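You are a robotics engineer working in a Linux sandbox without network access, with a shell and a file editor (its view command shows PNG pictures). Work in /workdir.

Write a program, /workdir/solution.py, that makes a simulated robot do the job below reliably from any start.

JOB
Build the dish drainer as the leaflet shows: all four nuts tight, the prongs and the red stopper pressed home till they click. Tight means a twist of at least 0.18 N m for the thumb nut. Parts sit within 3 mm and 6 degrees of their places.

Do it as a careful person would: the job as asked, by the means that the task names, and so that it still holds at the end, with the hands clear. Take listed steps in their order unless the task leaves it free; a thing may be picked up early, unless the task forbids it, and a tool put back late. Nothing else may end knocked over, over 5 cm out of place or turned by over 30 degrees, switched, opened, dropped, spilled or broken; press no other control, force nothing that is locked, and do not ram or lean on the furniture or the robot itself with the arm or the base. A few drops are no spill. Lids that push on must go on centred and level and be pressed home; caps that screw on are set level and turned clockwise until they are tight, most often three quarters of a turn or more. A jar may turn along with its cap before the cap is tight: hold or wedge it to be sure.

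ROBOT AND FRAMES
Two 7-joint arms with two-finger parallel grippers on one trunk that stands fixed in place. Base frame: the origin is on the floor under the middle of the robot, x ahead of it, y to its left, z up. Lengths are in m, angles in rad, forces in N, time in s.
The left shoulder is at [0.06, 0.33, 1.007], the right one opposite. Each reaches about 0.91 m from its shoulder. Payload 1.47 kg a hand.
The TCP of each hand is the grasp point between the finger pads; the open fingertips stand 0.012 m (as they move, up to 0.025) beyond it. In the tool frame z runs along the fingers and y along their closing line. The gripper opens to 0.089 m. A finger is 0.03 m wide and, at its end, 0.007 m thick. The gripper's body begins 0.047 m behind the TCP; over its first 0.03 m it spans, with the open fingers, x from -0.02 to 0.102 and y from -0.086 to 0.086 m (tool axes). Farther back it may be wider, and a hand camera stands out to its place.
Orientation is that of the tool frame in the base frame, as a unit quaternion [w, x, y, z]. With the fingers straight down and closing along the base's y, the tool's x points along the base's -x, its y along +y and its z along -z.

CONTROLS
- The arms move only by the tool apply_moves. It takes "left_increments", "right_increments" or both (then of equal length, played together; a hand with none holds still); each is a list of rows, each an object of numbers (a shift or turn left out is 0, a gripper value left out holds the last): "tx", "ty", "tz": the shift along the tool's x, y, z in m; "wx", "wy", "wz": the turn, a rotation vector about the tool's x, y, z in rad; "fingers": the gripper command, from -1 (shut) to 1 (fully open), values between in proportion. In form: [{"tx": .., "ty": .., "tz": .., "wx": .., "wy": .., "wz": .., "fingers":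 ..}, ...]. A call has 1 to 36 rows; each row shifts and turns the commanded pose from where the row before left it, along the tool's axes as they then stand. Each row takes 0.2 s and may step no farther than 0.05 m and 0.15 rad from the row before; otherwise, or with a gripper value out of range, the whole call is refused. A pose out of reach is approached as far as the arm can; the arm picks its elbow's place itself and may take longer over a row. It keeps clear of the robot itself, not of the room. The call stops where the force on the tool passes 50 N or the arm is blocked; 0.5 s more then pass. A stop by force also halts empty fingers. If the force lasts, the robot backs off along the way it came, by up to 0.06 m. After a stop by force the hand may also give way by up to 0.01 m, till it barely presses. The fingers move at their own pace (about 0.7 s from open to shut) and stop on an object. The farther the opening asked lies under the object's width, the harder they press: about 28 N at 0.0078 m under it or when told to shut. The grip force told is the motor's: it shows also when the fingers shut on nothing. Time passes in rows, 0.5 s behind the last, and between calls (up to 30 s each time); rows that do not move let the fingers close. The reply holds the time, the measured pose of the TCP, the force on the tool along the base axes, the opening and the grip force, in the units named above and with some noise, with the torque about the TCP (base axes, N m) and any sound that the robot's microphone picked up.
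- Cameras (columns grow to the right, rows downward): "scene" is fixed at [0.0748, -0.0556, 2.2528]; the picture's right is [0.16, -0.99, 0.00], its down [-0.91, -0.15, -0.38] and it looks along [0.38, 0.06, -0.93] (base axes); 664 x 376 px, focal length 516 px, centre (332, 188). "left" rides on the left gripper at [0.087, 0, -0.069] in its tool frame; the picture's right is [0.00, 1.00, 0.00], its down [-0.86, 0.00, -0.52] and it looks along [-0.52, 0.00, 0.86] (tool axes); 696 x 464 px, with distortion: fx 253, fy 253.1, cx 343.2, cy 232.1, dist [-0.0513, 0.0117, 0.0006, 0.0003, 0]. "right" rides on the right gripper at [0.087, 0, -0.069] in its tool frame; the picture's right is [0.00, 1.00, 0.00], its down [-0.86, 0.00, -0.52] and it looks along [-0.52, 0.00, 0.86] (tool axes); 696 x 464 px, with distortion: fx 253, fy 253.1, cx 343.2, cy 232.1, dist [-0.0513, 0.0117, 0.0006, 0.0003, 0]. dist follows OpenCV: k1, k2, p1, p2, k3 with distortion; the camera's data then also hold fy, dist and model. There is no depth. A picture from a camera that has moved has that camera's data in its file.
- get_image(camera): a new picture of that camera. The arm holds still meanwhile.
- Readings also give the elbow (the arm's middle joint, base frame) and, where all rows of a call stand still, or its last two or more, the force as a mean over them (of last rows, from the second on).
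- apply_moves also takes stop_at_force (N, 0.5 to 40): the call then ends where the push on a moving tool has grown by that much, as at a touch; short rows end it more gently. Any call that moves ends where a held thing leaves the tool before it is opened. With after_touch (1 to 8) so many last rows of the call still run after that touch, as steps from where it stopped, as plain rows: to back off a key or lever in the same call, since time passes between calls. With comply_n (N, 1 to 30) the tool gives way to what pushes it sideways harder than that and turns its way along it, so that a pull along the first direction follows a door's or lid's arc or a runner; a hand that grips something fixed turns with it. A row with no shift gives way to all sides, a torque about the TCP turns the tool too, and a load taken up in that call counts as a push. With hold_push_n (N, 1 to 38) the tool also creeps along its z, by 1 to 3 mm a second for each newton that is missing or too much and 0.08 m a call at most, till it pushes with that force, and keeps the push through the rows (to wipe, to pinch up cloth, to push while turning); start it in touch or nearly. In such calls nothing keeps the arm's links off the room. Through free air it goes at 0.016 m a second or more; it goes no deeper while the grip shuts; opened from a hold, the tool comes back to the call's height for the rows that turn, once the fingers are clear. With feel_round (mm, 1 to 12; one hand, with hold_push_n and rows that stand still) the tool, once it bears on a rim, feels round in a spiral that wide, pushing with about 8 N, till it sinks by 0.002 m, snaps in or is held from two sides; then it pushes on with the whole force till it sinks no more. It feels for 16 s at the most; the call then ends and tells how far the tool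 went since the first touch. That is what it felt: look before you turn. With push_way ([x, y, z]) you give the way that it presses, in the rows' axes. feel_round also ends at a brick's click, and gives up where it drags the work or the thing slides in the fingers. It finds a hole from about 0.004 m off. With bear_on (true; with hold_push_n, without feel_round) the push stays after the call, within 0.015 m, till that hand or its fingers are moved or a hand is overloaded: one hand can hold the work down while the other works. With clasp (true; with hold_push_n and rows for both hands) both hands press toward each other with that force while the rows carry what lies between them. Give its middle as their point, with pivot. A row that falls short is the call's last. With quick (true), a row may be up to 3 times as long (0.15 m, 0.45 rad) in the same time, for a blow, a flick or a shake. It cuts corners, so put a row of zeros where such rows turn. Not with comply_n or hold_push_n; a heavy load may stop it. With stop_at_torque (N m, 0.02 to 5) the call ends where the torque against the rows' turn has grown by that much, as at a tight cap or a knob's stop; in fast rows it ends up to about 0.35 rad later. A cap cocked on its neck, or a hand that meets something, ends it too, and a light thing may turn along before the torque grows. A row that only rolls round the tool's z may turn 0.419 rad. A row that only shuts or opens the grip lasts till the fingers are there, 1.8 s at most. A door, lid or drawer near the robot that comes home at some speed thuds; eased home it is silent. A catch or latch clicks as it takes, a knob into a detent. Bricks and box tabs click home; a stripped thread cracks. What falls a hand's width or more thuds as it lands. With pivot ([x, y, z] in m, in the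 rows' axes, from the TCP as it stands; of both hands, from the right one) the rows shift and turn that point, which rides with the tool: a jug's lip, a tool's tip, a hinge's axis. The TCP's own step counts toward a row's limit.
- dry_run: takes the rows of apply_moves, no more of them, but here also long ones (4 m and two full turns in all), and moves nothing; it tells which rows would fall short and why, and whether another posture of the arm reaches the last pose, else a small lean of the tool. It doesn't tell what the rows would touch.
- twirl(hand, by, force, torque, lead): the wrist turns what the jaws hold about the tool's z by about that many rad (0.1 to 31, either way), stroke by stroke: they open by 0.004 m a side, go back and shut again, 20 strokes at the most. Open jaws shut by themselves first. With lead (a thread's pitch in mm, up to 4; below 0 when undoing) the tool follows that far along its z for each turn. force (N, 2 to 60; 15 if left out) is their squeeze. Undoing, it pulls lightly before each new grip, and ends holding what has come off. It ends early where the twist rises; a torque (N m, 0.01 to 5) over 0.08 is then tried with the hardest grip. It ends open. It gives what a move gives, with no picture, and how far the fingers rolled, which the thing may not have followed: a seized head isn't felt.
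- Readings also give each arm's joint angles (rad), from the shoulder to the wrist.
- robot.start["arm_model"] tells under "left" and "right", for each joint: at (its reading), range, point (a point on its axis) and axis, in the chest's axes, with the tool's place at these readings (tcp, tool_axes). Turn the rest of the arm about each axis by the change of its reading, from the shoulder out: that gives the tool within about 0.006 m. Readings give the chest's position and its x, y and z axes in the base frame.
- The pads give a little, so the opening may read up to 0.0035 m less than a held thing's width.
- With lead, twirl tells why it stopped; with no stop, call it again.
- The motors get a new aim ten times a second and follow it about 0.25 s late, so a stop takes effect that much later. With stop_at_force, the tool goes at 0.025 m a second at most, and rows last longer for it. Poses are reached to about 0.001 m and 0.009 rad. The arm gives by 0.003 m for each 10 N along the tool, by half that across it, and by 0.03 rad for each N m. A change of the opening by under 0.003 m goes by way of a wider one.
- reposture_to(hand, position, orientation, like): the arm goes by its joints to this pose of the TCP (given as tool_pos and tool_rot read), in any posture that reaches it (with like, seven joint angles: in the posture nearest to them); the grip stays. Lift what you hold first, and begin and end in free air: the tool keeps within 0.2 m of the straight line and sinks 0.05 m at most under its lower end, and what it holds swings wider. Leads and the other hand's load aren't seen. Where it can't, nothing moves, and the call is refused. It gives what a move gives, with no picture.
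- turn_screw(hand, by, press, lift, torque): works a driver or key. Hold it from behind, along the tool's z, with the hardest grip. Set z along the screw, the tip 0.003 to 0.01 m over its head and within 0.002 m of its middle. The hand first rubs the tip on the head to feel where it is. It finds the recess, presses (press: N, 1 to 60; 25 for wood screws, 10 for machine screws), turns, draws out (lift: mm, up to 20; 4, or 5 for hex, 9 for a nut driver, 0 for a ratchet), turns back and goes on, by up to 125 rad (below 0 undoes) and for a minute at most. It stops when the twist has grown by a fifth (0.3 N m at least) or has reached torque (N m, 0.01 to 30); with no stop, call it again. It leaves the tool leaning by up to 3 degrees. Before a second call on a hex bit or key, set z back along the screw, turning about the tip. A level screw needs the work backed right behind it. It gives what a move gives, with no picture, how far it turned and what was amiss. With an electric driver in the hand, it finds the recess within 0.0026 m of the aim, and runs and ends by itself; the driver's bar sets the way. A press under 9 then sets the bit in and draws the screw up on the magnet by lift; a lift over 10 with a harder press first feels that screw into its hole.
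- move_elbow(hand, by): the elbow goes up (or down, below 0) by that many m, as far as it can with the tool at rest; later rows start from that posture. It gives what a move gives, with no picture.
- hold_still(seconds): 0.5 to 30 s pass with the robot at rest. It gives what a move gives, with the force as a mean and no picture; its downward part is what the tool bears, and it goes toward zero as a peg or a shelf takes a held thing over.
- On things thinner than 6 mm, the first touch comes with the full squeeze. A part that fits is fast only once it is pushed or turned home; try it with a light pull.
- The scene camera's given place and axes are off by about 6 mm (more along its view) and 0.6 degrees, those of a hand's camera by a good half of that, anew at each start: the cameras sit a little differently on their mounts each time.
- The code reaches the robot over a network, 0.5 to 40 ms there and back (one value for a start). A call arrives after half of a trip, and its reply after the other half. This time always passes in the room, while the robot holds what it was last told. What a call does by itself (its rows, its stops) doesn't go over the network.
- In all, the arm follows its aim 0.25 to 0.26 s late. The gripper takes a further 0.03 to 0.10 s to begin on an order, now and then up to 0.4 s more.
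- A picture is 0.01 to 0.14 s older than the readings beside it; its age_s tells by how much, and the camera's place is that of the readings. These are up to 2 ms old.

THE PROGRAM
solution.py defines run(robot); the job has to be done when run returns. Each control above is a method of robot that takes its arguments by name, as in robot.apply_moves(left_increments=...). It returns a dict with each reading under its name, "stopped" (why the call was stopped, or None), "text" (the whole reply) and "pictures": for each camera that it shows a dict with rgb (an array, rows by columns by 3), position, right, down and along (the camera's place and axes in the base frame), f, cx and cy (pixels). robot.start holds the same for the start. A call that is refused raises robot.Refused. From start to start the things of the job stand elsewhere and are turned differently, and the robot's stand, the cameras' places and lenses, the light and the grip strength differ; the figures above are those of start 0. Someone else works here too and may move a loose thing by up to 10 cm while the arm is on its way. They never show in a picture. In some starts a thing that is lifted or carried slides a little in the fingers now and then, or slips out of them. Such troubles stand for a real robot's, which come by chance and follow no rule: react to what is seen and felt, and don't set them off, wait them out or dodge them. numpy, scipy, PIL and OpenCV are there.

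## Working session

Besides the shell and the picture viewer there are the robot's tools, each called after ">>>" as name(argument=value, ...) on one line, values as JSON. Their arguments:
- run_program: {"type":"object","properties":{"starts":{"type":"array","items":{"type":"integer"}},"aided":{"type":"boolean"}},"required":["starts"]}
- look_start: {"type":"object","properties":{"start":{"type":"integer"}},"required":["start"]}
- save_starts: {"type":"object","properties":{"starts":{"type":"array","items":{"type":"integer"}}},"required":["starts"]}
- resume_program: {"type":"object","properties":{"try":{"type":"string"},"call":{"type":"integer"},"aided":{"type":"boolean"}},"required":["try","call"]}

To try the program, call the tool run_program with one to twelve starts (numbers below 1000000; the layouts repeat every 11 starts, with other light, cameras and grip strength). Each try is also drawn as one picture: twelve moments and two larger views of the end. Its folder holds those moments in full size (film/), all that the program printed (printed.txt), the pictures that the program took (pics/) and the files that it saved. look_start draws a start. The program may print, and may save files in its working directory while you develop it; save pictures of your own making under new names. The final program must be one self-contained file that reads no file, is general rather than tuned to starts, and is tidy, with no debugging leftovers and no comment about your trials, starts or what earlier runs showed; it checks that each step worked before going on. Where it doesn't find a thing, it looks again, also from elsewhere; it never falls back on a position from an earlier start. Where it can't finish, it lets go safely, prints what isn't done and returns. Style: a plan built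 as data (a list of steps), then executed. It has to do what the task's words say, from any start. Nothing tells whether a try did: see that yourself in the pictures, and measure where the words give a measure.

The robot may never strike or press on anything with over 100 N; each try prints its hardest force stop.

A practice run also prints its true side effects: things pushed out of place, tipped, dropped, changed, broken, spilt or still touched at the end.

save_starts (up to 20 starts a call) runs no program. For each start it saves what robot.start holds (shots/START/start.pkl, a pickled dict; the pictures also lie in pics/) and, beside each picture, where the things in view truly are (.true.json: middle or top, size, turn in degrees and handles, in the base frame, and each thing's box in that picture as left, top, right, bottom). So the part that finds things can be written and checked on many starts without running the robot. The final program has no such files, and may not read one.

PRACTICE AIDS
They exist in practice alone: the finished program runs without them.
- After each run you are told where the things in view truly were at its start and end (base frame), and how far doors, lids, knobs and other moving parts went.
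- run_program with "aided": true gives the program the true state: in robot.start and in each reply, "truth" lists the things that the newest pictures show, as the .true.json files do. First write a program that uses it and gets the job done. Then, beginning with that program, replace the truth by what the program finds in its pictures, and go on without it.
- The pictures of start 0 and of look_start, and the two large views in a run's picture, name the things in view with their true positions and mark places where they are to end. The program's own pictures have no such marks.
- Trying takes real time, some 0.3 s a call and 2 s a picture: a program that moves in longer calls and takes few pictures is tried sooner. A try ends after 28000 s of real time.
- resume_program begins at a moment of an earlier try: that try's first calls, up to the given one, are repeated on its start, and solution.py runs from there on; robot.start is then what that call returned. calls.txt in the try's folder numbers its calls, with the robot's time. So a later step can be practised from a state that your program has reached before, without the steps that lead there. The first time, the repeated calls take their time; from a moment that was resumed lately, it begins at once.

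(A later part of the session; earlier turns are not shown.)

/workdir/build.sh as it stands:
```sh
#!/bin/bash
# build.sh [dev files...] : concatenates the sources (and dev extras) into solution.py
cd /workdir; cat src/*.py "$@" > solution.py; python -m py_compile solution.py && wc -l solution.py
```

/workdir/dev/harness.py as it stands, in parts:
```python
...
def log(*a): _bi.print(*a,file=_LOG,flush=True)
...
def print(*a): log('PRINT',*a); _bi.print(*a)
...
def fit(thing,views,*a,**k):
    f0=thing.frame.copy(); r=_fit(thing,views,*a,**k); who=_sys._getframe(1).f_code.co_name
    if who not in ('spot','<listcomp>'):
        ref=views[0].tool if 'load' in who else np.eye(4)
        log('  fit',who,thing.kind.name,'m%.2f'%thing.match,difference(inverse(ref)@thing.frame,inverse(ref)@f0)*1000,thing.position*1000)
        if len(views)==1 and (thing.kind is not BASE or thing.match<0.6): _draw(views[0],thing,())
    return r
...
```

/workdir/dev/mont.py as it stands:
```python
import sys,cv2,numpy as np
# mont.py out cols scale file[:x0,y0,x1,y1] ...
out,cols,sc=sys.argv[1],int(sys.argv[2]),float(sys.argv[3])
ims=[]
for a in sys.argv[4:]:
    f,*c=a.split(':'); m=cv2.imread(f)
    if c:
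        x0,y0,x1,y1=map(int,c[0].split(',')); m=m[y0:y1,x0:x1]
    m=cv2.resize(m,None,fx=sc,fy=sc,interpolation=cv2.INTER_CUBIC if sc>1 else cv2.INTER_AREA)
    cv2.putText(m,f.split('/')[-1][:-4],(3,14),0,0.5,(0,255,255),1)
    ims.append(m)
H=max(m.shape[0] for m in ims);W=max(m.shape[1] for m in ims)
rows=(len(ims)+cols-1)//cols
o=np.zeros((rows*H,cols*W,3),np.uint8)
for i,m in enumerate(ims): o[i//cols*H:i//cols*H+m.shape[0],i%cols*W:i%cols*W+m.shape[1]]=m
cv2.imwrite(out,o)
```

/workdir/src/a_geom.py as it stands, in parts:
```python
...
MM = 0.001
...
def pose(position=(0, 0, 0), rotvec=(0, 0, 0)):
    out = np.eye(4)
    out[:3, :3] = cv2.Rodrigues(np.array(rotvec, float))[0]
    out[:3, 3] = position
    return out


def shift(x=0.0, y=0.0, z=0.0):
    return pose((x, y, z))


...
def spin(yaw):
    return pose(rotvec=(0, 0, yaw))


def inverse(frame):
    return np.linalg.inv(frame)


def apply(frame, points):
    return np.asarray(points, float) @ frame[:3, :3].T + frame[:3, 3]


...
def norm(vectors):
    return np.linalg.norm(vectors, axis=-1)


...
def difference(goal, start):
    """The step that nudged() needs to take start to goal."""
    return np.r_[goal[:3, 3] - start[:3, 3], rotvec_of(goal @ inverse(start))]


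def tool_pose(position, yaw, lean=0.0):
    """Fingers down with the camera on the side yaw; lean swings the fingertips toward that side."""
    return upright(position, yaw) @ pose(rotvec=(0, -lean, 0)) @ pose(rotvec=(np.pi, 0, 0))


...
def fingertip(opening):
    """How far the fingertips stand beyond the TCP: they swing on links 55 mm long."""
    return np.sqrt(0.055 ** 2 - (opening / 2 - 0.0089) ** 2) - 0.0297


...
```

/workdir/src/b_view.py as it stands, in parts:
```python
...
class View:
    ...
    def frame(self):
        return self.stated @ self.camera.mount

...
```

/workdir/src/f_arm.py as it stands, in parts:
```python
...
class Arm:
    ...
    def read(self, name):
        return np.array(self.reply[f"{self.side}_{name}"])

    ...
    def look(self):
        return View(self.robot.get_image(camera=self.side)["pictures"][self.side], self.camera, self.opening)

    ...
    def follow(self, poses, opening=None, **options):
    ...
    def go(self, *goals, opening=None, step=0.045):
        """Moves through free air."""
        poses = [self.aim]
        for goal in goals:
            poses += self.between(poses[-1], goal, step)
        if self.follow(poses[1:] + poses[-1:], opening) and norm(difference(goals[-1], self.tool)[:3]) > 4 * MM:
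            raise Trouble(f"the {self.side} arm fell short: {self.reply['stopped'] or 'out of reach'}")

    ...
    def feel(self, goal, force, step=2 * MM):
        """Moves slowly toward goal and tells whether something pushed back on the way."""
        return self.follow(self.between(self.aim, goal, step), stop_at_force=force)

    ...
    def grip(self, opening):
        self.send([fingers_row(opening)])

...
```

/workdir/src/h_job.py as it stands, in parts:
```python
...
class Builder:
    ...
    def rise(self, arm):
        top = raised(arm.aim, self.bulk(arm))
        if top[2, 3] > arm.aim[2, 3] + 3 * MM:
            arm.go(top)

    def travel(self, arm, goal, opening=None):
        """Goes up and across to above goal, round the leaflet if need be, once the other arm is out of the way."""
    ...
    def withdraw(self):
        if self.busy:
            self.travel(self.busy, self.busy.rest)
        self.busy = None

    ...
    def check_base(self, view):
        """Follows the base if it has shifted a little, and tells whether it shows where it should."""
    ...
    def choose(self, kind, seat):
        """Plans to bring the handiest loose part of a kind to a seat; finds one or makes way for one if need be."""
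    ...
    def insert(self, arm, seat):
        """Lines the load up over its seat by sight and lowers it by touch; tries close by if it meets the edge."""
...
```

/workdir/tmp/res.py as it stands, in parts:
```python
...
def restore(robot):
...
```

```bash
cd /workdir; grep -E 'truth|CARRY|STOP|fit|heard' runs/012_start122/log.txt | sed 's/stopped in row//; s/(right hand): the force on the tool changed by as much as was asked;//; s/ Tz.*{/ {/' | cut -c1-200; cd runs/012_start122; ls d*.jpg
```

```text
PRINT ['arm_model', 'chest axes', 'chest position', 'left_elbow', 'left_finger_force', 'left_force', 'left_joint angles', 'left_tool_pos', 'left_tool_rot', 'left_width', 'left_wrist_torque', 'pictures
CARRY 0 0.40293558992774675 right [ 720.2 -356.9  747. ]
  fit _run hoop m0.74 [  0.2  -0.6   0.  -12.7   0.    0.3] [ 720.5 -357.5  747. ]
  fit _run hoop m0.85 [ 0.2 -0.1  0.  -7.6  0.  -1.1] [ 720.5 -357.   747. ]
  fit check_load hoop m0.75 [-0.8 -0.6  0.  -0.2 -0.  -0.3] [645.2  18.  864.9]
  fit check_base base m0.99 [-0.6  0.5  0.   0.   0.   2.1] [622.3 -93.  740. ]
  fit check_load hoop m0.97 [-0.8  0.4  0.  -1.2  0.   0.3] [643.7  16.  785.5]
  fit check_base base m0.88 [ 0.3 -1.   0.   0.   0.  -0.9] [622.6 -94.  740. ]
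   #443 r apply 10 t 695.4 [645.4  17.6 872.6] F [-0.3, -0.2, 0.7] {'stop_at_force': 4} STOP  4  the commanded pose now l 
  fit check_load hoop m0.90 [-0.5 -0.5  0.  -0.2 -0.  -0.3] [646.3  17.4 787.8]
  fit check_base base m0.89 [-0.2  0.1  0.   0.   0.  -0.2] [622.4 -93.9 740. ]
   #449 r apply 10 t 700.1 [645.7  17.9 872.9] F [-0.5, 0.5, 0.0] {'stop_at_force': 4} STOP  5  the commanded pose now l 
   #453 r apply 10 t 703.8 [647.5  16.8 873.2] F [0.5, 0.2, 0.6] {'stop_at_force': 4} STOP  5  the commanded pose now l 
   #457 r apply 10 t 707.3 [646.8  18.6 873.2] F [-0.1, -0.2, -0.1] {'stop_at_force': 4} STOP  4  the commanded pose now l 
   #461 r apply 10 t 711.1 [644.8  18.9 872.3] F [-0.1, 0.5, -0.5] {'stop_at_force': 4} STOP  5  the commanded pose now l 
  fit check_load hoop m0.93 [-0.4  0.1  0.  -0.9 -0.   0.1] [645.7  17.3 787.8]
  fit check_base base m0.89 [-0.1  0.2  0.   0.   0.   0.4] [622.3 -93.7 740. ]
   #467 r apply 10 t 717.2 [644.3  17.7 860.4] F [0.0, -0.3, 0.6] {'stop_at_force': 4} STOP  10  the commanded pose now  
   #468 r apply 14 t 719.1 [644.2  18.5 860.3] F [-0.1, -0.4, 1.4] {'stop_at_force': 10} STOP  7  the commanded pose now l 
  truth [([-112, 27, 67], 0, [0.763, 0.851])]
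   #470 r apply 14 t 722.0 [644.4  19.3 859.9] F [0.1, -0.1, 0.8] {'stop_at_force': 20} STOP  12  the commanded pose now  
  truth [([-112, 27, 67], 0, [0.763, 0.851])]
  truth [([-113, 28, 67], 2, [0.763, 0.851])]
  truth [([-112, 28, 67], 0, [0.763, 0.851])]
  truth [([-107, 27, 67], 7, [0.763, 0.851])]
  truth [([-107, 27, 67], 8, [0.763, 0.851])]
CARRY 0.3 0.3147180383181909 right [ 720.2 -319.9  747. ]
  fit _run hoop m0.91 [  0.2  -0.5   0.  -11.5  -0.   -0.8] [ 720.4 -320.3  747. ]
  fit _run hoop m0.93 [-0.3  0.7  0.   2.6  0.   0.4] [ 719.9 -319.2  747. ]
  fit check_load hoop m0.93 [-0.3 -0.7 -0.  -0.1  0.  -0.3] [647.3 -13.8 867.3]
  fit check_base base m0.98 [ 0.4  0.2  0.   0.   0.  -0.1] [622.7 -93.5 740. ]
  fit check_load hoop m0.97 [-0.6 -0.1 -0.  -0.1  0.   0. ] [646.7 -13.2 787.9]
  fit check_base base m0.86 [-0.6 -0.5  0.   0.   0.  -1.8] [622.2 -93.9 740. ]
   #496 r apply 10 t 751.3 [647.7 -16.1 860.1] F [0.6, -0.4, 0.2] {'stop_at_force': 4} STOP  10  the commanded pose now  
  truth [([-81, 27, 67], 1, [0.763, 0.851]), ([-107, 28, 67], 8, [0.763, 0.851])]
  truth [([-77, 27, 67], 8, [0.763, 0.851]), ([-114, 27, 67], 2, [0.763, 0.851])]
  truth [([-77, 27, 67], 8, [0.763, 0.851]), ([-114, 27, 67], 2, [0.763, 0.851])]
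CARRY -0.45 1.8624736293127198 right [ 720.1 -395.8  747. ]
  fit _run hoop m0.88 [-0.1  0.2  0.  -5.4 -0.  -0.1] [ 720.  -395.6  747. ]
  fit _run hoop m0.92 [-0.2  0.4  0.  -5.3 -0.   0. ] [ 720.  -395.4  747. ]
  fit check_load hoop m1.00 [-0.3 -0.5 -0.   0.1 -0.  -0.4] [646.4 -42.6 865. ]
  fit check_base base m0.99 [0.2 1.1 0.  0.  0.  3.6] [622.4 -92.8 740. ]
  fit check_load hoop m0.98 [ 0.4  0.1  0.  -0.1 -0.   0.1] [647.3 -42.2 786.2]
  fit check_base base m0.94 [ 0.1 -0.3  0.   0.   0.  -0.6] [622.5 -93.1 740. ]
   #519 r apply 10 t 776.3 [645.3 -35.2 859.1] F [1.1, 0.0, 0.9] {'stop_at_force': 4} STOP  10  the commanded pose now  
   #520 r apply 14 t 779.1 [645.5 -34.8 858.8] F [2.1, 0.9, 0.2] {'stop_at_force': 20} STOP  11  the commanded pose now  
  truth [([-77, 27, 67], 6, [0.763, 0.851]), ([-113, 27, 67], 2, [0.763, 0.851]), ([-52, 27, 67], 1, [0.763, 0.851])]
  truth [([-86, 27, 67], 8, [0.763, 0.851]), ([-113, 27, 67], 2, [0.763, 0.851]), ([-56, 27, 67], 8, [0.763, 0.851])]
  truth [([-86, 27, 67], 8, [0.763, 0.851]), ([-113, 27, 67], 2, [0.763, 0.851]), ([-56, 27, 67], 8, [0.763, 0.851])]
CARRY 0.45 1.687338389997953 right [ 720.2 -434.2  747. ]
  fit _run hoop m0.90 [-0.   0.4  0.   0.4 -0.   1.3] [ 720.2 -433.9  747. ]
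  fit _run hoop m0.93 [-0.2  1.3  0.   9.4 -0.   1.8] [ 720. -433.  747.]
  fit check_load hoop m0.95 [-0.5 -0.6  0.   0.2 -0.   0.1] [647.  -70.7 867.5]
  fit check_base base m0.97 [-0.1 -0.4  0.   0.   0.  -1.1] [622.4 -93.5 740. ]
  fit check_load hoop m1.00 [ 0.1  0.3 -0.  -0.1  0.   0.5] [647.8 -71.7 786.9]
  fit check_base base m0.89 [ 0.2 -0.1  0.   0.   0.  -0.5] [622.6 -93.6 740. ]
   #543 r apply 14 t 802.7 [647.6 -77.2 859.3] F [-0.1, -0.3, 1.2] {'stop_at_force': 10} STOP  6  the commanded pose now l 
  truth [([-87, 27, 67], 8, [0.763, 0.851]), ([-114, 27, 67], 2, [0.763, 0.851]), ([-57, 27, 67], 8, [0.763, 0.851]), ([-21, 27, 67], 0, [0.763, 0.851])]
  truth [([-87, 27, 67], 8, [0.763, 0.851]), ([-114, 27, 67], 2, [0.763, 0.851]), ([-57, 27, 67], 8, [0.763, 0.851]), ([-19, 27, 67], 4, [0.763, 0.851])]
  truth [([-87, 27, 67], 8, [0.763, 0.851]), ([-114, 27, 67], 2, [0.763, 0.851]), ([-57, 27, 67], 8, [0.763, 0.851]), ([-19, 27, 67], 4, [0.763, 0.851])]
d0429_hoop.jpg
d0431_hoop.jpg
d0437_hoop.jpg
d0439_hoop.jpg
d0445_hoop.jpg
d0463_hoop.jpg
d0482_hoop.jpg
d0484_hoop.jpg
d0490_hoop.jpg
d0492_hoop.jpg
d0505_hoop.jpg
d0507_hoop.jpg
d0513_hoop.jpg
d0515_hoop.jpg
d0528_hoop.jpg
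d0530_hoop.jpg
d0536_hoop.jpg
d0538_hoop.jpg
```

```bash
cd /workdir/runs/012_start122; python ../../dev/mont.py /workdir/tmp/a.png 3 0.8 d0484_hoop.jpg:300,100,1100,800 d0492_hoop.jpg:300,100,1100,800 d0538_hoop.jpg:300,100,1100,800; awk '/CARRY 0.3/{f=1} f' log.txt | cut -c1-170 | sed -n '14,32p'
```

```text
   #490 pic right
  fit check_load hoop m0.93 [-0.3 -0.7 -0.  -0.1  0.  -0.3] [647.3 -13.8 867.3]
  fit check_base base m0.98 [ 0.4  0.2  0.   0.   0.  -0.1] [622.7 -93.5 740. ]
   #491 r apply 3 t 746.4 [647.8 -17.8 884.7] F [0.0, -0.9, -0.6] Tz 0.03 w 4.9 26.0 j [ 1.  -1.   1.1 -0.1]   
   #492 pic right
  fit check_load hoop m0.97 [-0.6 -0.1 -0.  -0.1  0.   0. ] [646.7 -13.2 787.9]
  fit check_base base m0.86 [-0.6 -0.5  0.   0.   0.  -1.8] [622.2 -93.9 740. ]
   #493 r apply 1 t 747.2 [647.3 -16.5 881. ] F [0.3, -0.6, -0.3] Tz 0.03 w 4.9 25.7 j [ 1.  -1.   1.1 -0.1]   
   #494 r apply 1 t 747.9 [648.1 -16.7 879.3] F [-0.7, 0.6, 0.4] Tz -0.02 w 4.9 26.2 j [ 1.  -1.   1.1 -0.1]   
   #495 r apply 1 t 748.6 [647.8 -16.3 876.2] F [-0.2, -0.5, -0.4] Tz -0.02 w 4.9 25.4 j [ 1.  -1.   1.1 -0.1]   
   #496 r apply 10 t 751.3 [647.7 -16.1 860.1] F [0.6, -0.4, 0.2] Tz -0.03 w 4.9 25.9 j [ 1.  -1.   1.1 -0.1] {'stop_at_force': 4} STOP stopped in row 10 (right hand): th
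   #497 r apply 14 t 754.7 [649.1 -14.5 853.4] F [0.8, 0.1, 15.2] Tz 0.33 w 4.4 26.7 j [ 1.  -0.9  1.1 -0.1] {'stop_at_force': 38}  

   #498 pic right
  truth [([-81, 27, 67], 1, [0.763, 0.851]), ([-107, 28, 67], 8, [0.763, 0.851])]
   #499 r apply 1 t 756.2 [649.  -15.  851.7] F [-0.4, 0.2, 0.1] Tz -0.02 w 23.9 0.1 j [ 1.  -0.9  1.1 -0.1]   
   #500 pic right
  truth [([-77, 27, 67], 8, [0.763, 0.851]), ([-114, 27, 67], 2, [0.763, 0.851])]
   #501 r apply 2 t 757.2 [649.  -24.6 868.1] F [0.4, 1.1, 0.2] Tz 0.04 w 23.9 0.1 j [ 1.  -1.   1.1 -0.1]   
```

View /workdir/tmp/a.png

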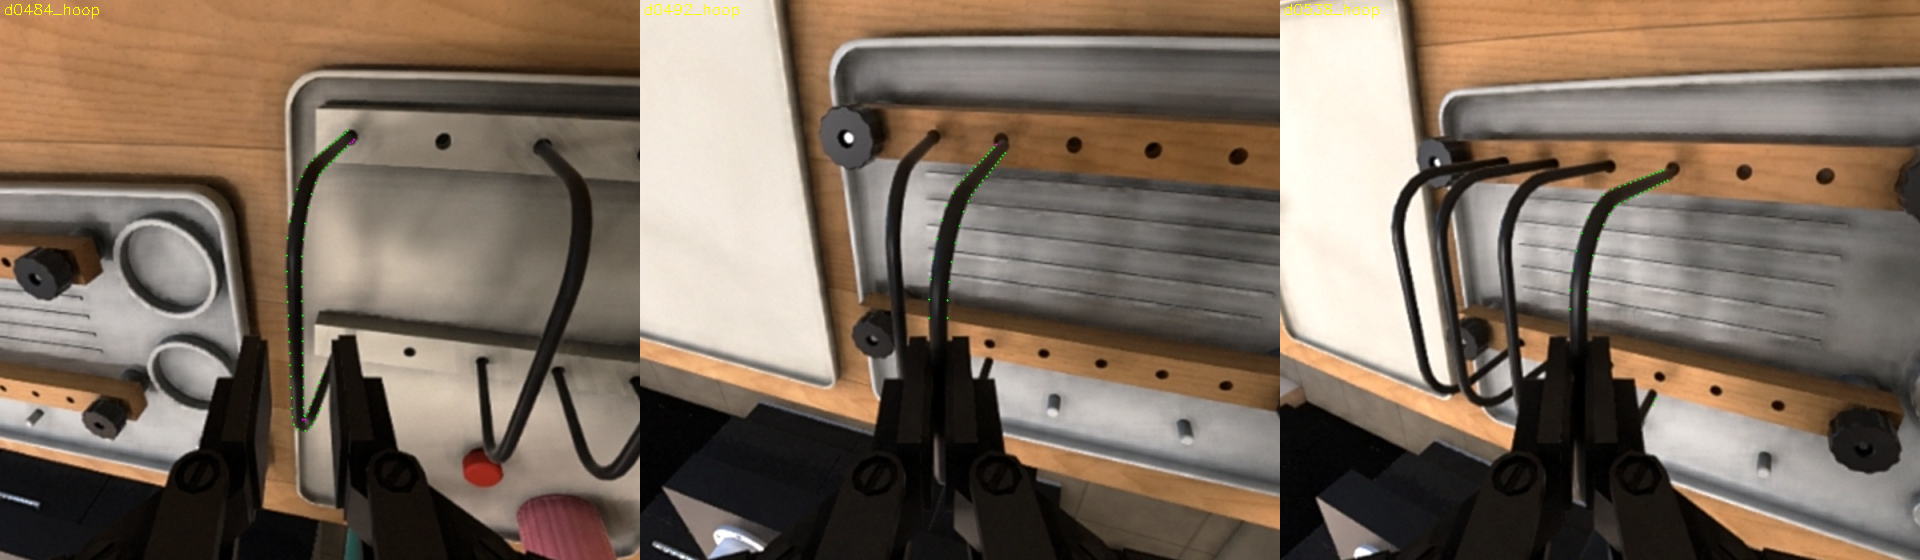

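```bash
cd /workdir; cat > dev/x1.py <<'E'

def _run(robot):
    B,plan=restore(robot); W=B.world
    seats=[s.arguments[1] for s in plan if s.arguments and s.arguments[0] is HOOP]
    HOOP.entry=13*MM; HOOP.grip_depth=11*MM
    for s in seats: s[2,3]-=1*MM
    def truth():
        log('  truth',sorted([((apply(inverse(W.base.frame),t['centre'])*1000).round().astype(int).tolist()[:2],t['tilt']) for t in SPY.truth if 'hoop' in t['name'] and norm(apply(inverse(W.base.frame),t['centre'])[:2])<0.15]))
    for seat,bank,mode in zip(seats,(0.3,0.3,0.3,0.3,0.3,0.3),('t0.03','q0.15','side','none','t0.05','t-0.04')):
        HOOP.grip=lambda lean,offset: shift(z=HOOP.top)@pose(rotvec=(bank,0,0))@tool_pose((0,0,0),0,lean)@shift(z=HOOP.grip_depth-fingertip(HOOP.width))
        carry=B.choose(HOOP,seat); arm=carry.arm; thing=carry.thing
        log('CARRY',bank,mode,carry.cost,arm.side,thing.position*1000)
        tool=thing.frame@carry.grip
        B.travel(arm,tool,carry.opening)
        arm.go(tool@shift(z=-0.025)); v=arm.look(); fit(thing,[v]); tool=thing.frame@carry.grip
        arm.feel(tool,5,4*MM)
        arm.grip(0)
        B.load,B.hold=thing,inverse(arm.tool)@thing.frame
        B.hold[1,3]-=(B.hold@carry.grip)[1,3]
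        arm.go(shift(z=25*MM)@arm.aim,step=10*MM)
        try: B.insert(arm,inverse(W.base.frame)@carry.target)
        except Trouble as t: print(t); return
        c=shift(*(arm.tool@B.hold)[:3,3])
        if mode[0]=='t':
            arm.follow([c@spin(a)@inverse(c)@arm.aim for a in np.r_[np.linspace(0,1,5)[1:],1,1,1]*float(mode[1:])])
        elif mode[0]=='q':
            arm.follow([c@spin(a)@inverse(c)@arm.aim for a in np.linspace(0,0.07,15)[1:]],stop_at_torque=float(mode[1:]))
        elif mode=='side':
            arm.feel(shift(*-4*MM*W.base.frame[:3,0])@arm.aim,3,0.5*MM)
        log('TWISTED',arm.read('force'),arm.read('wrist_torque').tolist(),difference(inverse(W.base.frame)@arm.tool@B.hold,inverse(W.base.frame)@carry.target)*1000)
        thing.seat=seat; B.load=None
        arm.grip(0.0146); arm.look(); truth()
        arm.go(arm.aim@shift(z=-0.02)); B.rise(arm); B.check_base(arm.look()); truth()
    B.withdraw()
    for i in range(3):
        robot.hold_still(seconds=20); robot.get_image(camera='scene'); truth()
    for step in plan[-6:]:
        for i in range(3):
            try:
                step.action(B,*step.arguments); break
            except Trouble as t: print(t)
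        robot.get_image(camera='scene'); truth()
    B.withdraw(); robot.get_image(camera='scene'); truth()
E
./build.sh dev/harness.py tmp/res.py dev/x1.py
```

```text
1555 solution.py
```

>>> resume_program(try="011_start122", call=427, aided=true)

```text
start 122: the program ran to its end; ended at 1101 s after 326 calls; force stops 0; side effects: none; picture: runs/013_start122/film.png
truly, at the start (base frame, m): drainer base middle [0.699, -0.097, 0.764], turned -89.0 degrees; beech rail middle [0.645, 0.15, 0.752], turned 0.0 degrees; beech rail middle [0.645, 0.205, 0.752], turned 0.0 degrees; plate hoop middle [0.72, -0.316, 0.791], turned -90.0 degrees; plate hoop middle [0.72, -0.355, 0.791], turned -90.0 degrees; plate hoop middle [0.72, -0.392, 0.791], turned -90.0 degrees; plate hoop middle [0.72, -0.431, 0.791], turned -90.0 degrees; plate hoop middle [0.72, -0.468, 0.791], turned -90.0 degrees; plate hoop middle [0.72, -0.506, 0.791], turned -90.0 degrees; cutlery cup middle [0.783, -0.604, 0.784], turned -87.0 degrees; cutlery cup middle [0.522, -0.481, 0.788], turned 103.0 degrees; thumb nut middle [0.521, 0.283, 0.752], turned -70.0 degrees; thumb nut middle [0.834, 0.335, 0.748], turned -48.0 degrees; thumb nut middle [0.574, 0.268, 0.752], turned -95.0 degrees; thumb nut middle [0.504, 0.397, 0.748], turned 154.0 degrees; glass prong middle [0.486, -0.065, 0.783], turned 179.0 degrees
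truly, at the end (base frame, m): drainer base middle [0.622, -0.093, 0.764], turned -89.0 degrees; beech rail middle [0.593, -0.058, 0.768], turned -89.0 degrees; beech rail middle [0.702, -0.055, 0.768], turned -89.0 degrees; plate hoop middle [0.646, 0.018, 0.807], turned -88.0 degrees; plate hoop middle [0.647, -0.012, 0.807], turned -88.0 degrees; plate hoop middle [0.647, -0.037, 0.807], turned -88.0 degrees; plate hoop middle [0.648, -0.076, 0.807], turned -88.0 degrees; plate hoop middle [0.65, -0.131, 0.807], turned -89.0 degrees; plate hoop middle [0.649, -0.106, 0.807], turned -88.0 degrees; cutlery cup middle [0.698, -0.219, 0.792], turned -59.0 degrees; cutlery cup middle [0.616, -0.22, 0.792], turned 135.0 degrees; thumb nut middle [0.595, -0.168, 0.784], turned -127.0 degrees; thumb nut middle [0.705, -0.165, 0.784], turned -107.0 degrees; thumb nut middle [0.7, 0.054, 0.784], turned -124.0 degrees; thumb nut middle [0.59, 0.052, 0.784], turned -179.0 degrees; glass prong middle [0.535, -0.056, 0.792], turned 179.0 degrees
```

```bash
cd /workdir; grep -E 'truth|CARRY|STOP|TWIS|heard|> fit_part|PRINT' runs/013_start122/log.txt | sed 's/stopped in row//; s/(.* hand): the force on the tool changed by as much as was asked;.*now//; s/ Tz.*] {/ {/' | cut -c1-160
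```

```text
CARRY 0.3 t0.03 0.01804365860755997 right [ 720.2 -319.9  747. ]
   #441 r apply 11 t 694.3 [645.2  14.9 872. ] F [0.2, -0.3, 0.2] {'stop_at_force': 4} STOP  5  l 
   #447 r apply 10 t 699.0 [645.4  13.9 871.8] F [-1.2, 0.3, 0.3] {'stop_at_force': 4} STOP  5  l 
   #451 r apply 11 t 702.6 [646.6  14.7 872.5] F [-0.1, -0.6, 0.7] {'stop_at_force': 4} STOP  5  l 
   #455 r apply 11 t 706.1 [646.3  15.4 872.5] F [-0.1, -0.4, 0.6] {'stop_at_force': 4} STOP  4  l 
   #459 r apply 11 t 711.3 [644.5  14.9 859.6] F [-0.5, -0.6, 0.8] {'stop_at_force': 4} STOP  11   
TWISTED [ 0.6 -0.2 -0.5] [-0.06, 0.01, -0.16] [-1.3 -1.7  0.   0.1  1.1 25.4]
  truth [([-112, 27], 0)]
  truth [([-112, 27], 0)]
CARRY 0.3 q0.15 0.3155118671764059 right [ 720.2 -356.9  747. ]
   #479 r apply 11 t 733.5 [646.  -14.9 859.7] F [-0.2, -0.3, 0.8] {'stop_at_force': 4} STOP  11   
   #480 r apply 14 t 735.5 [646.  -15.3 859.6] F [-0.4, 0.0, -0.5] {'stop_at_torque': 0.15} STOP  8 (right hand): the torque grew by the amount asked; the comma
TWISTED [-0.4  0.  -0.5] [-0.02, 0.01, -0.13] [-0.9 -0.1  0.1  0.8  1.1 28.2]
  truth [([-112, 27], 0), ([-82, 27], 0)]
  truth [([-112, 27], 0), ([-82, 27], 0)]
CARRY 0.3 side 0.32403304674704747 right [ 720.1 -395.8  747. ]
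   #499 r apply 10 t 754.6 [648.3 -45.9 872.6] F [0.6, -0.1, 0.6] {'stop_at_force': 4} STOP  5  l 
   #505 r apply 10 t 759.4 [648.2 -46.7 872.7] F [-0.3, -0.1, 0.0] {'stop_at_force': 4} STOP  5  l 
   #509 r apply 11 t 762.9 [649.  -45.5 873.1] F [-1.0, 0.7, 0.6] {'stop_at_force': 4} STOP  5  l 
   #513 r apply 10 t 767.6 [647.8 -44.5 860.4] F [-1.2, 0.3, 0.2] {'stop_at_force': 4} STOP  10   
TWISTED [-0.4 -0.1  0.1] [-0.03, 0.09, 0.02] [-5.9  0.9  0.  -1.7 -3.2  0.4]
  truth [([-112, 27], 0), ([-82, 27], 0), ([-57, 27], 7)]
  truth [([-112, 27], 0), ([-82, 27], 0), ([-57, 27], 8)]
CARRY 0.3 none 0.5390153059978857 right [ 720.2 -434.2  747. ]
   #533 r apply 10 t 790.1 [649.4 -76.4 862.5] F [0.1, -0.4, 0.7] {'stop_at_force': 4} STOP  10   
TWISTED [ 0.1 -0.4  0.7] [-0.01, 0.15, -0.01] [-0.1  0.1  0.4  2.3 -5.9 -0.9]
  truth [([-112, 27], 0), ([-82, 27], 0), ([-57, 27], 8), ([-20, 27], 3)]
  truth [([-112, 27], 0), ([-82, 27], 0), ([-57, 27], 8), ([-20, 27], 3)]
CARRY 0.3 t0.05 0.6921918185980966 right [ 719.7 -509.7  747. ]
   #552 r apply 11 t 810.4 [ 649.2 -105.6  869.1] F [-1.1, 0.9, 1.0] {'stop_at_force': 4} STOP  7  l 
   #553 r apply 13 t 812.4 [ 648.5 -105.7  868.3] F [-2.1, -0.2, 0.6] {'stop_at_force': 14} STOP  7  l 
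TWISTED [-3.3  0.3  9.8] [0.02, 0.16, -0.4] [-0.3  1.1 -3.2  3.9  0.9 29.1]
  truth [([-112, 27], 0), ([-82, 27], 0), ([-57, 27], 8), ([-20, 27], 3), ([9, 27], 2)]
  truth [([-111, 27], 0), ([-81, 27], 0), ([-56, 27], 8), ([-19, 27], 3), ([10, 27], 2)]
CARRY 0.3 t-0.04 0.6867621993952735 right [ 719.7 -471.9  747. ]
   #574 r apply 10 t 838.0 [ 650.  -136.5  875. ] F [0.5, 0.4, 0.1] {'stop_at_force': 4} STOP  3  l 
   #580 r apply 11 t 842.5 [ 650.1 -136.7  874.6] F [0.8, -0.1, 0.4] {'stop_at_force': 4} STOP  4  l 
   #584 r apply 10 t 846.0 [ 651.  -136.8  874.5] F [-1.0, -0.5, 0.8] {'stop_at_force': 4} STOP  4  l 
   #588 r apply 11 t 849.7 [ 650.  -134.4  873.3] F [-0.5, 1.2, -0.3] {'stop_at_force': 4} STOP  4  l 
   #592 r apply 11 t 854.8 [ 649.  -134.9  861.4] F [0.2, 0.1, 0.0] {'stop_at_force': 4} STOP  11   
TWISTED [ 0.7 -0.7 -0.5] [-0.03, 0.02, 0.73] [ -1.5  -0.3   0.5  -0.7   0.8 -29.4]
  truth [([-111, 27], 0), ([-81, 27], 0), ([-56, 27], 8), ([-19, 27], 3), ([10, 27], 2), ([39, 27], 0)]
  truth [([-111, 27], 0), ([-81, 27], 0), ([-56, 27], 8), ([-19, 27], 3), ([10, 27], 2), ([39, 27], 0)]
  truth [([-111, 27], 0), ([-81, 27], 0), ([-56, 27], 8), ([-19, 27], 3), ([10, 27], 2), ([39, 27], 0)]
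  truth [([-111, 27], 0), ([-81, 27], 0), ([-56, 27], 8), ([-19, 27], 3), ([10, 27], 2), ([39, 27], 0)]
  truth [([-111, 27], 0), ([-81, 27], 0), ([-56, 27], 8), ([-19, 27], 3), ([10, 27], 2), ([39, 27], 0)]
> fit_part stopper
   #622 r apply 8 t 946.5 [ 540.1 -223.   783.5] F [-0.4, -1.6, -1.7] {'stop_at_force': 4} STOP  8  l {'heard': 'snap'}
  truth []
  truth [([-111, 27], 0), ([-81, 27], 0), ([-56, 27], 8), ([-19, 27], 3), ([10, 27], 2), ([39, 27], 0)]
> fit_part green cup
   #642 r apply 9 t 969.2 [ 695.3 -219.2  826.2] F [0.8, -0.4, 0.6] {'stop_at_force': 4} STOP  8  l 
   #643 r apply 9 t 971.8 [ 696.4 -218.9  825.9] F [0.0, 0.0, 0.9] {'stop_at_force': 14} STOP  9  l 
   #650 r apply 9 t 979.2 [ 693.3 -219.5  825.9] F [2.4, -0.8, 0.1] {'stop_at_force': 4} STOP  7  l 
   #651 r apply 9 t 981.6 [ 694.3 -219.1  825.5] F [0.9, -0.1, 0.8] {'stop_at_force': 14} STOP  9  l 
   #656 r apply 9 t 988.5 [ 695.3 -219.4  825.5] F [-1.1, -0.6, 0.2] {'stop_at_force': 4} STOP  9  l 
   #657 r apply 9 t 991.0 [ 695.2 -219.2  825.4] F [0.7, 1.1, 1.0] {'stop_at_force': 14} STOP  9  l 
  truth [('y cup', [128, 74, 52], 30, 0)]
  truth [([-110, 27], 0), ([-80, 28], 0), ([-55, 27], 8), ([-16, 27], 8), ([14, 27], 8), ([39, 28], 1)]
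> fit_part pink cup
   #678 r apply 8 t 1014.7 [ 615.5 -220.5  823.2] F [0.4, -0.4, 0.9] {'stop_at_force': 4} STOP  8  l 
  truth [('y cup', [127, -8, 52], 223, 0)]
  truth [([-111, 28], 0), ([-81, 28], 0), ([-56, 28], 8), ([-17, 27], 8), ([14, 28], 8), ([39, 28], 1)]
> fit_part prong
   #699 l apply 10 t 1040.1 [ 536.8 -135.7  825. ] F [0.4, -1.1, -0.2] {'stop_at_force': 4} STOP  10  l {'heard': 'snap'}
  truth []
  truth [([-111, 27], 0), ([-80, 27], 0), ([-56, 27], 8), ([-16, 27], 8), ([14, 27], 8), ([39, 27], 1)]
> fit_part prong
   #720 r apply 11 t 1065.0 [534.9 -55.7 827.8] F [-1.1, -1.4, 0.1] {'stop_at_force': 4} STOP  10   {'heard': 'snap'}
  truth [('prong', [-39, -85, 52], 268, 0)]
  truth [([-110, 27], 0), ([-80, 28], 1), ([-55, 27], 8), ([-16, 27], 8), ([14, 27], 8), ([39, 28], 1)]
> fit_part prong
   #741 l apply 10 t 1089.6 [530.1  25.7 837. ] F [0.8, -0.4, -0.1] {'stop_at_force': 4} STOP  5  li 
   #747 l apply 11 t 1095.5 [528.2  26.7 824.4] F [-0.7, 1.1, -1.7] {'stop_at_force': 4} STOP  11  l {'heard': 'snap'}
  truth []
  truth [([-111, 27], 0), ([-81, 27], 1), ([-56, 27], 8), ([-17, 27], 8), ([13, 27], 8), ([38, 27], 1)]
  truth [([-111, 27], 0), ([-81, 27], 1), ([-56, 27], 8), ([-17, 27], 8), ([13, 27], 8), ([38, 27], 1)]
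```

```bash
cd /workdir/runs/013_start122; awk '/CARRY 0.3 t0.05/{f=1} f' log.txt | cut -c1-150 | sed -n '1,30p'; ls d05[2-7]*; python ../../dev/mont.py /workdir/tmp/a.png 3 1.3 d0529_hoop.jpg:500,200,1000,750 d0548_hoop.jpg:500,200,1000,750 d0570_hoop.jpg:500,200,1000,750
```

```text
CARRY 0.3 t0.05 0.6921918185980966 right [ 719.7 -509.7  747. ]
   #539 r apply 12 t 796.0 [ 719.2 -505.   894.4] F [0.5, 0.7, -1.1] Tz 0.01 w 18.7 0.0 j [ 0.2 -1.   1.1 -0.7]   
   #540 r apply 2 t 797.0 [ 714.6 -510.7  867.9] F [-0.2, 0.3, 0.1] Tz 0.0 w 18.7 0.2 j [ 0.2 -1.   1.1 -0.8]   
   #541 pic right
  fit _run hoop m0.89 [ 0.4  0.3  0.  -6.1  0.   1.5] [ 720.2 -509.3  747. ]
   #542 r apply 7 t 799.0 [ 718.8 -504.   844.6] F [0.1, -0.1, 0.0] Tz -0.03 w 18.7 0.1 j [ 0.2 -0.9  1.1 -0.8] {'stop_at_force': 5}  
   #543 r apply 1 t 800.3 [ 718.9 -503.9  844.6] F [0.9, 0.1, 0.1] Tz -0.01 w 5.0 25.9 j [ 0.2 -0.9  1.1 -0.8]   
   #544 r apply 4 t 801.6 [ 718.8 -504.3  869.8] F [-0.8, 1.1, 0.1] Tz 0.0 w 5.0 25.4 j [ 0.2 -0.9  1.  -0.7]   
> insert
   #545 r apply 14 t 805.0 [ 649.3 -105.4  965.2] F [0.3, 0.7, -0.3] Tz -0.02 w 5.0 25.8 j [ 1.1 -1.1  1.  -0.2]   
   #546 pic right
  fit check_load hoop m0.78 [-0.2 -0.4  0.   0.3  0.  -0.2] [ 650.6 -101.2  867.8]
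  fit check_base base m0.99 [-0.2  0.1  0.   0.   0.   1.2] [622.4 -93.4 740. ]
   #547 r apply 3 t 806.3 [ 649.6 -105.5  884.5] F [-0.7, 0.1, 0.3] Tz 0.02 w 5.0 26.0 j [ 1.1 -1.   1.1 -0.3]   
   #548 pic right
  fit check_load hoop m0.98 [-0.1 -0.   0.   0.2  0.   0. ] [ 650.8 -101.3  787.1]
  fit check_base base m0.97 [ 0.2 -0.1  0.   0.   0.  -0.4] [622.6 -93.4 740. ]
   #549 r apply 1 t 807.1 [ 648.6 -105.   881.4] F [-0.5, 0.3, -0.1] Tz 0.0 w 5.0 26.1 j [ 1.1 -1.   1.1 -0.3]   
   #550 r apply 1 t 807.8 [ 648.4 -106.   879.3] F [0.3, 0.2, 0.6] Tz 0.01 w 5.0 26.1 j [ 1.1 -1.   1.1 -0.3]   
   #551 r apply 1 t 808.5 [ 649.2 -106.3  876.6] F [0.6, -0.1, -0.4] Tz 0.02 w 5.0 26.0 j [ 1.1 -1.   1.1 -0.3]   
   #552 r apply 11 t 810.4 [ 649.2 -105.6  869.1] F [-1.1, 0.9, 1.0] Tz -0.02 w 5.0 25.5 j [ 1.1 -1.   1.1 -0.3] {'stop_at_force': 4} STOP stopped in 
   #553 r apply 13 t 812.4 [ 648.5 -105.7  868.3] F [-2.1, -0.2, 0.6] Tz 0.03 w 5.0 25.4 j [ 1.1 -1.   1.1 -0.3] {'stop_at_force': 14} STOP stopped in
   #554 r apply 12 t 815.3 [ 649.7 -106.1  857.2] F [-2.8, -0.6, 9.2] Tz -0.01 w 5.0 25.3 j [ 1.1 -1.   1.1 -0.3] {'stop_at_force': 26}  
   #555 r apply 7 t 817.2 [ 649.8 -105.6  857.2] F [-3.3, 0.3, 9.8] Tz -0.4 w 5.0 25.9 j [ 1.1 -1.   1.1 -0.4]   
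TWISTED [-3.3  0.3  9.8] [0.02, 0.16, -0.4] [-0.3  1.1 -3.2  3.9  0.9 29.1]
   #556 r apply 1 t 819.0 [ 649.8 -106.2  857.2] F [0.4, -0.5, 0.3] Tz -0.02 w 15.1 0.0 j [ 1.1 -1.   1.1 -0.4]   
   #557 pic right
  truth [([-112, 27], 0), ([-82, 27], 0), ([-57, 27], 8), ([-20, 27], 3), ([9, 27], 2)]
   #558 r apply 2 t 819.9 [ 645.9 -111.7  869.4] F [-0.1, 0.3, 0.2] Tz 0.01 w 15.1 0.2 j [ 1.1 -1.   1.1 -0.4]   
   #559 r apply 2 t 820.8 [ 646.5 -111.1  897.4] F [-0.1, 0.0, -0.3] Tz 0.03 w 15.1 0.1 j [ 1.1 -1.   1.  -0.3]   
d0522_hoop.jpg
d0527_hoop.jpg
d0529_hoop.jpg
d0541_hoop.jpg
d0546_hoop.jpg
d0548_hoop.jpg
d0563_hoop.jpg
d0568_hoop.jpg
d0570_hoop.jpg
d0576_hoop.jpg
```

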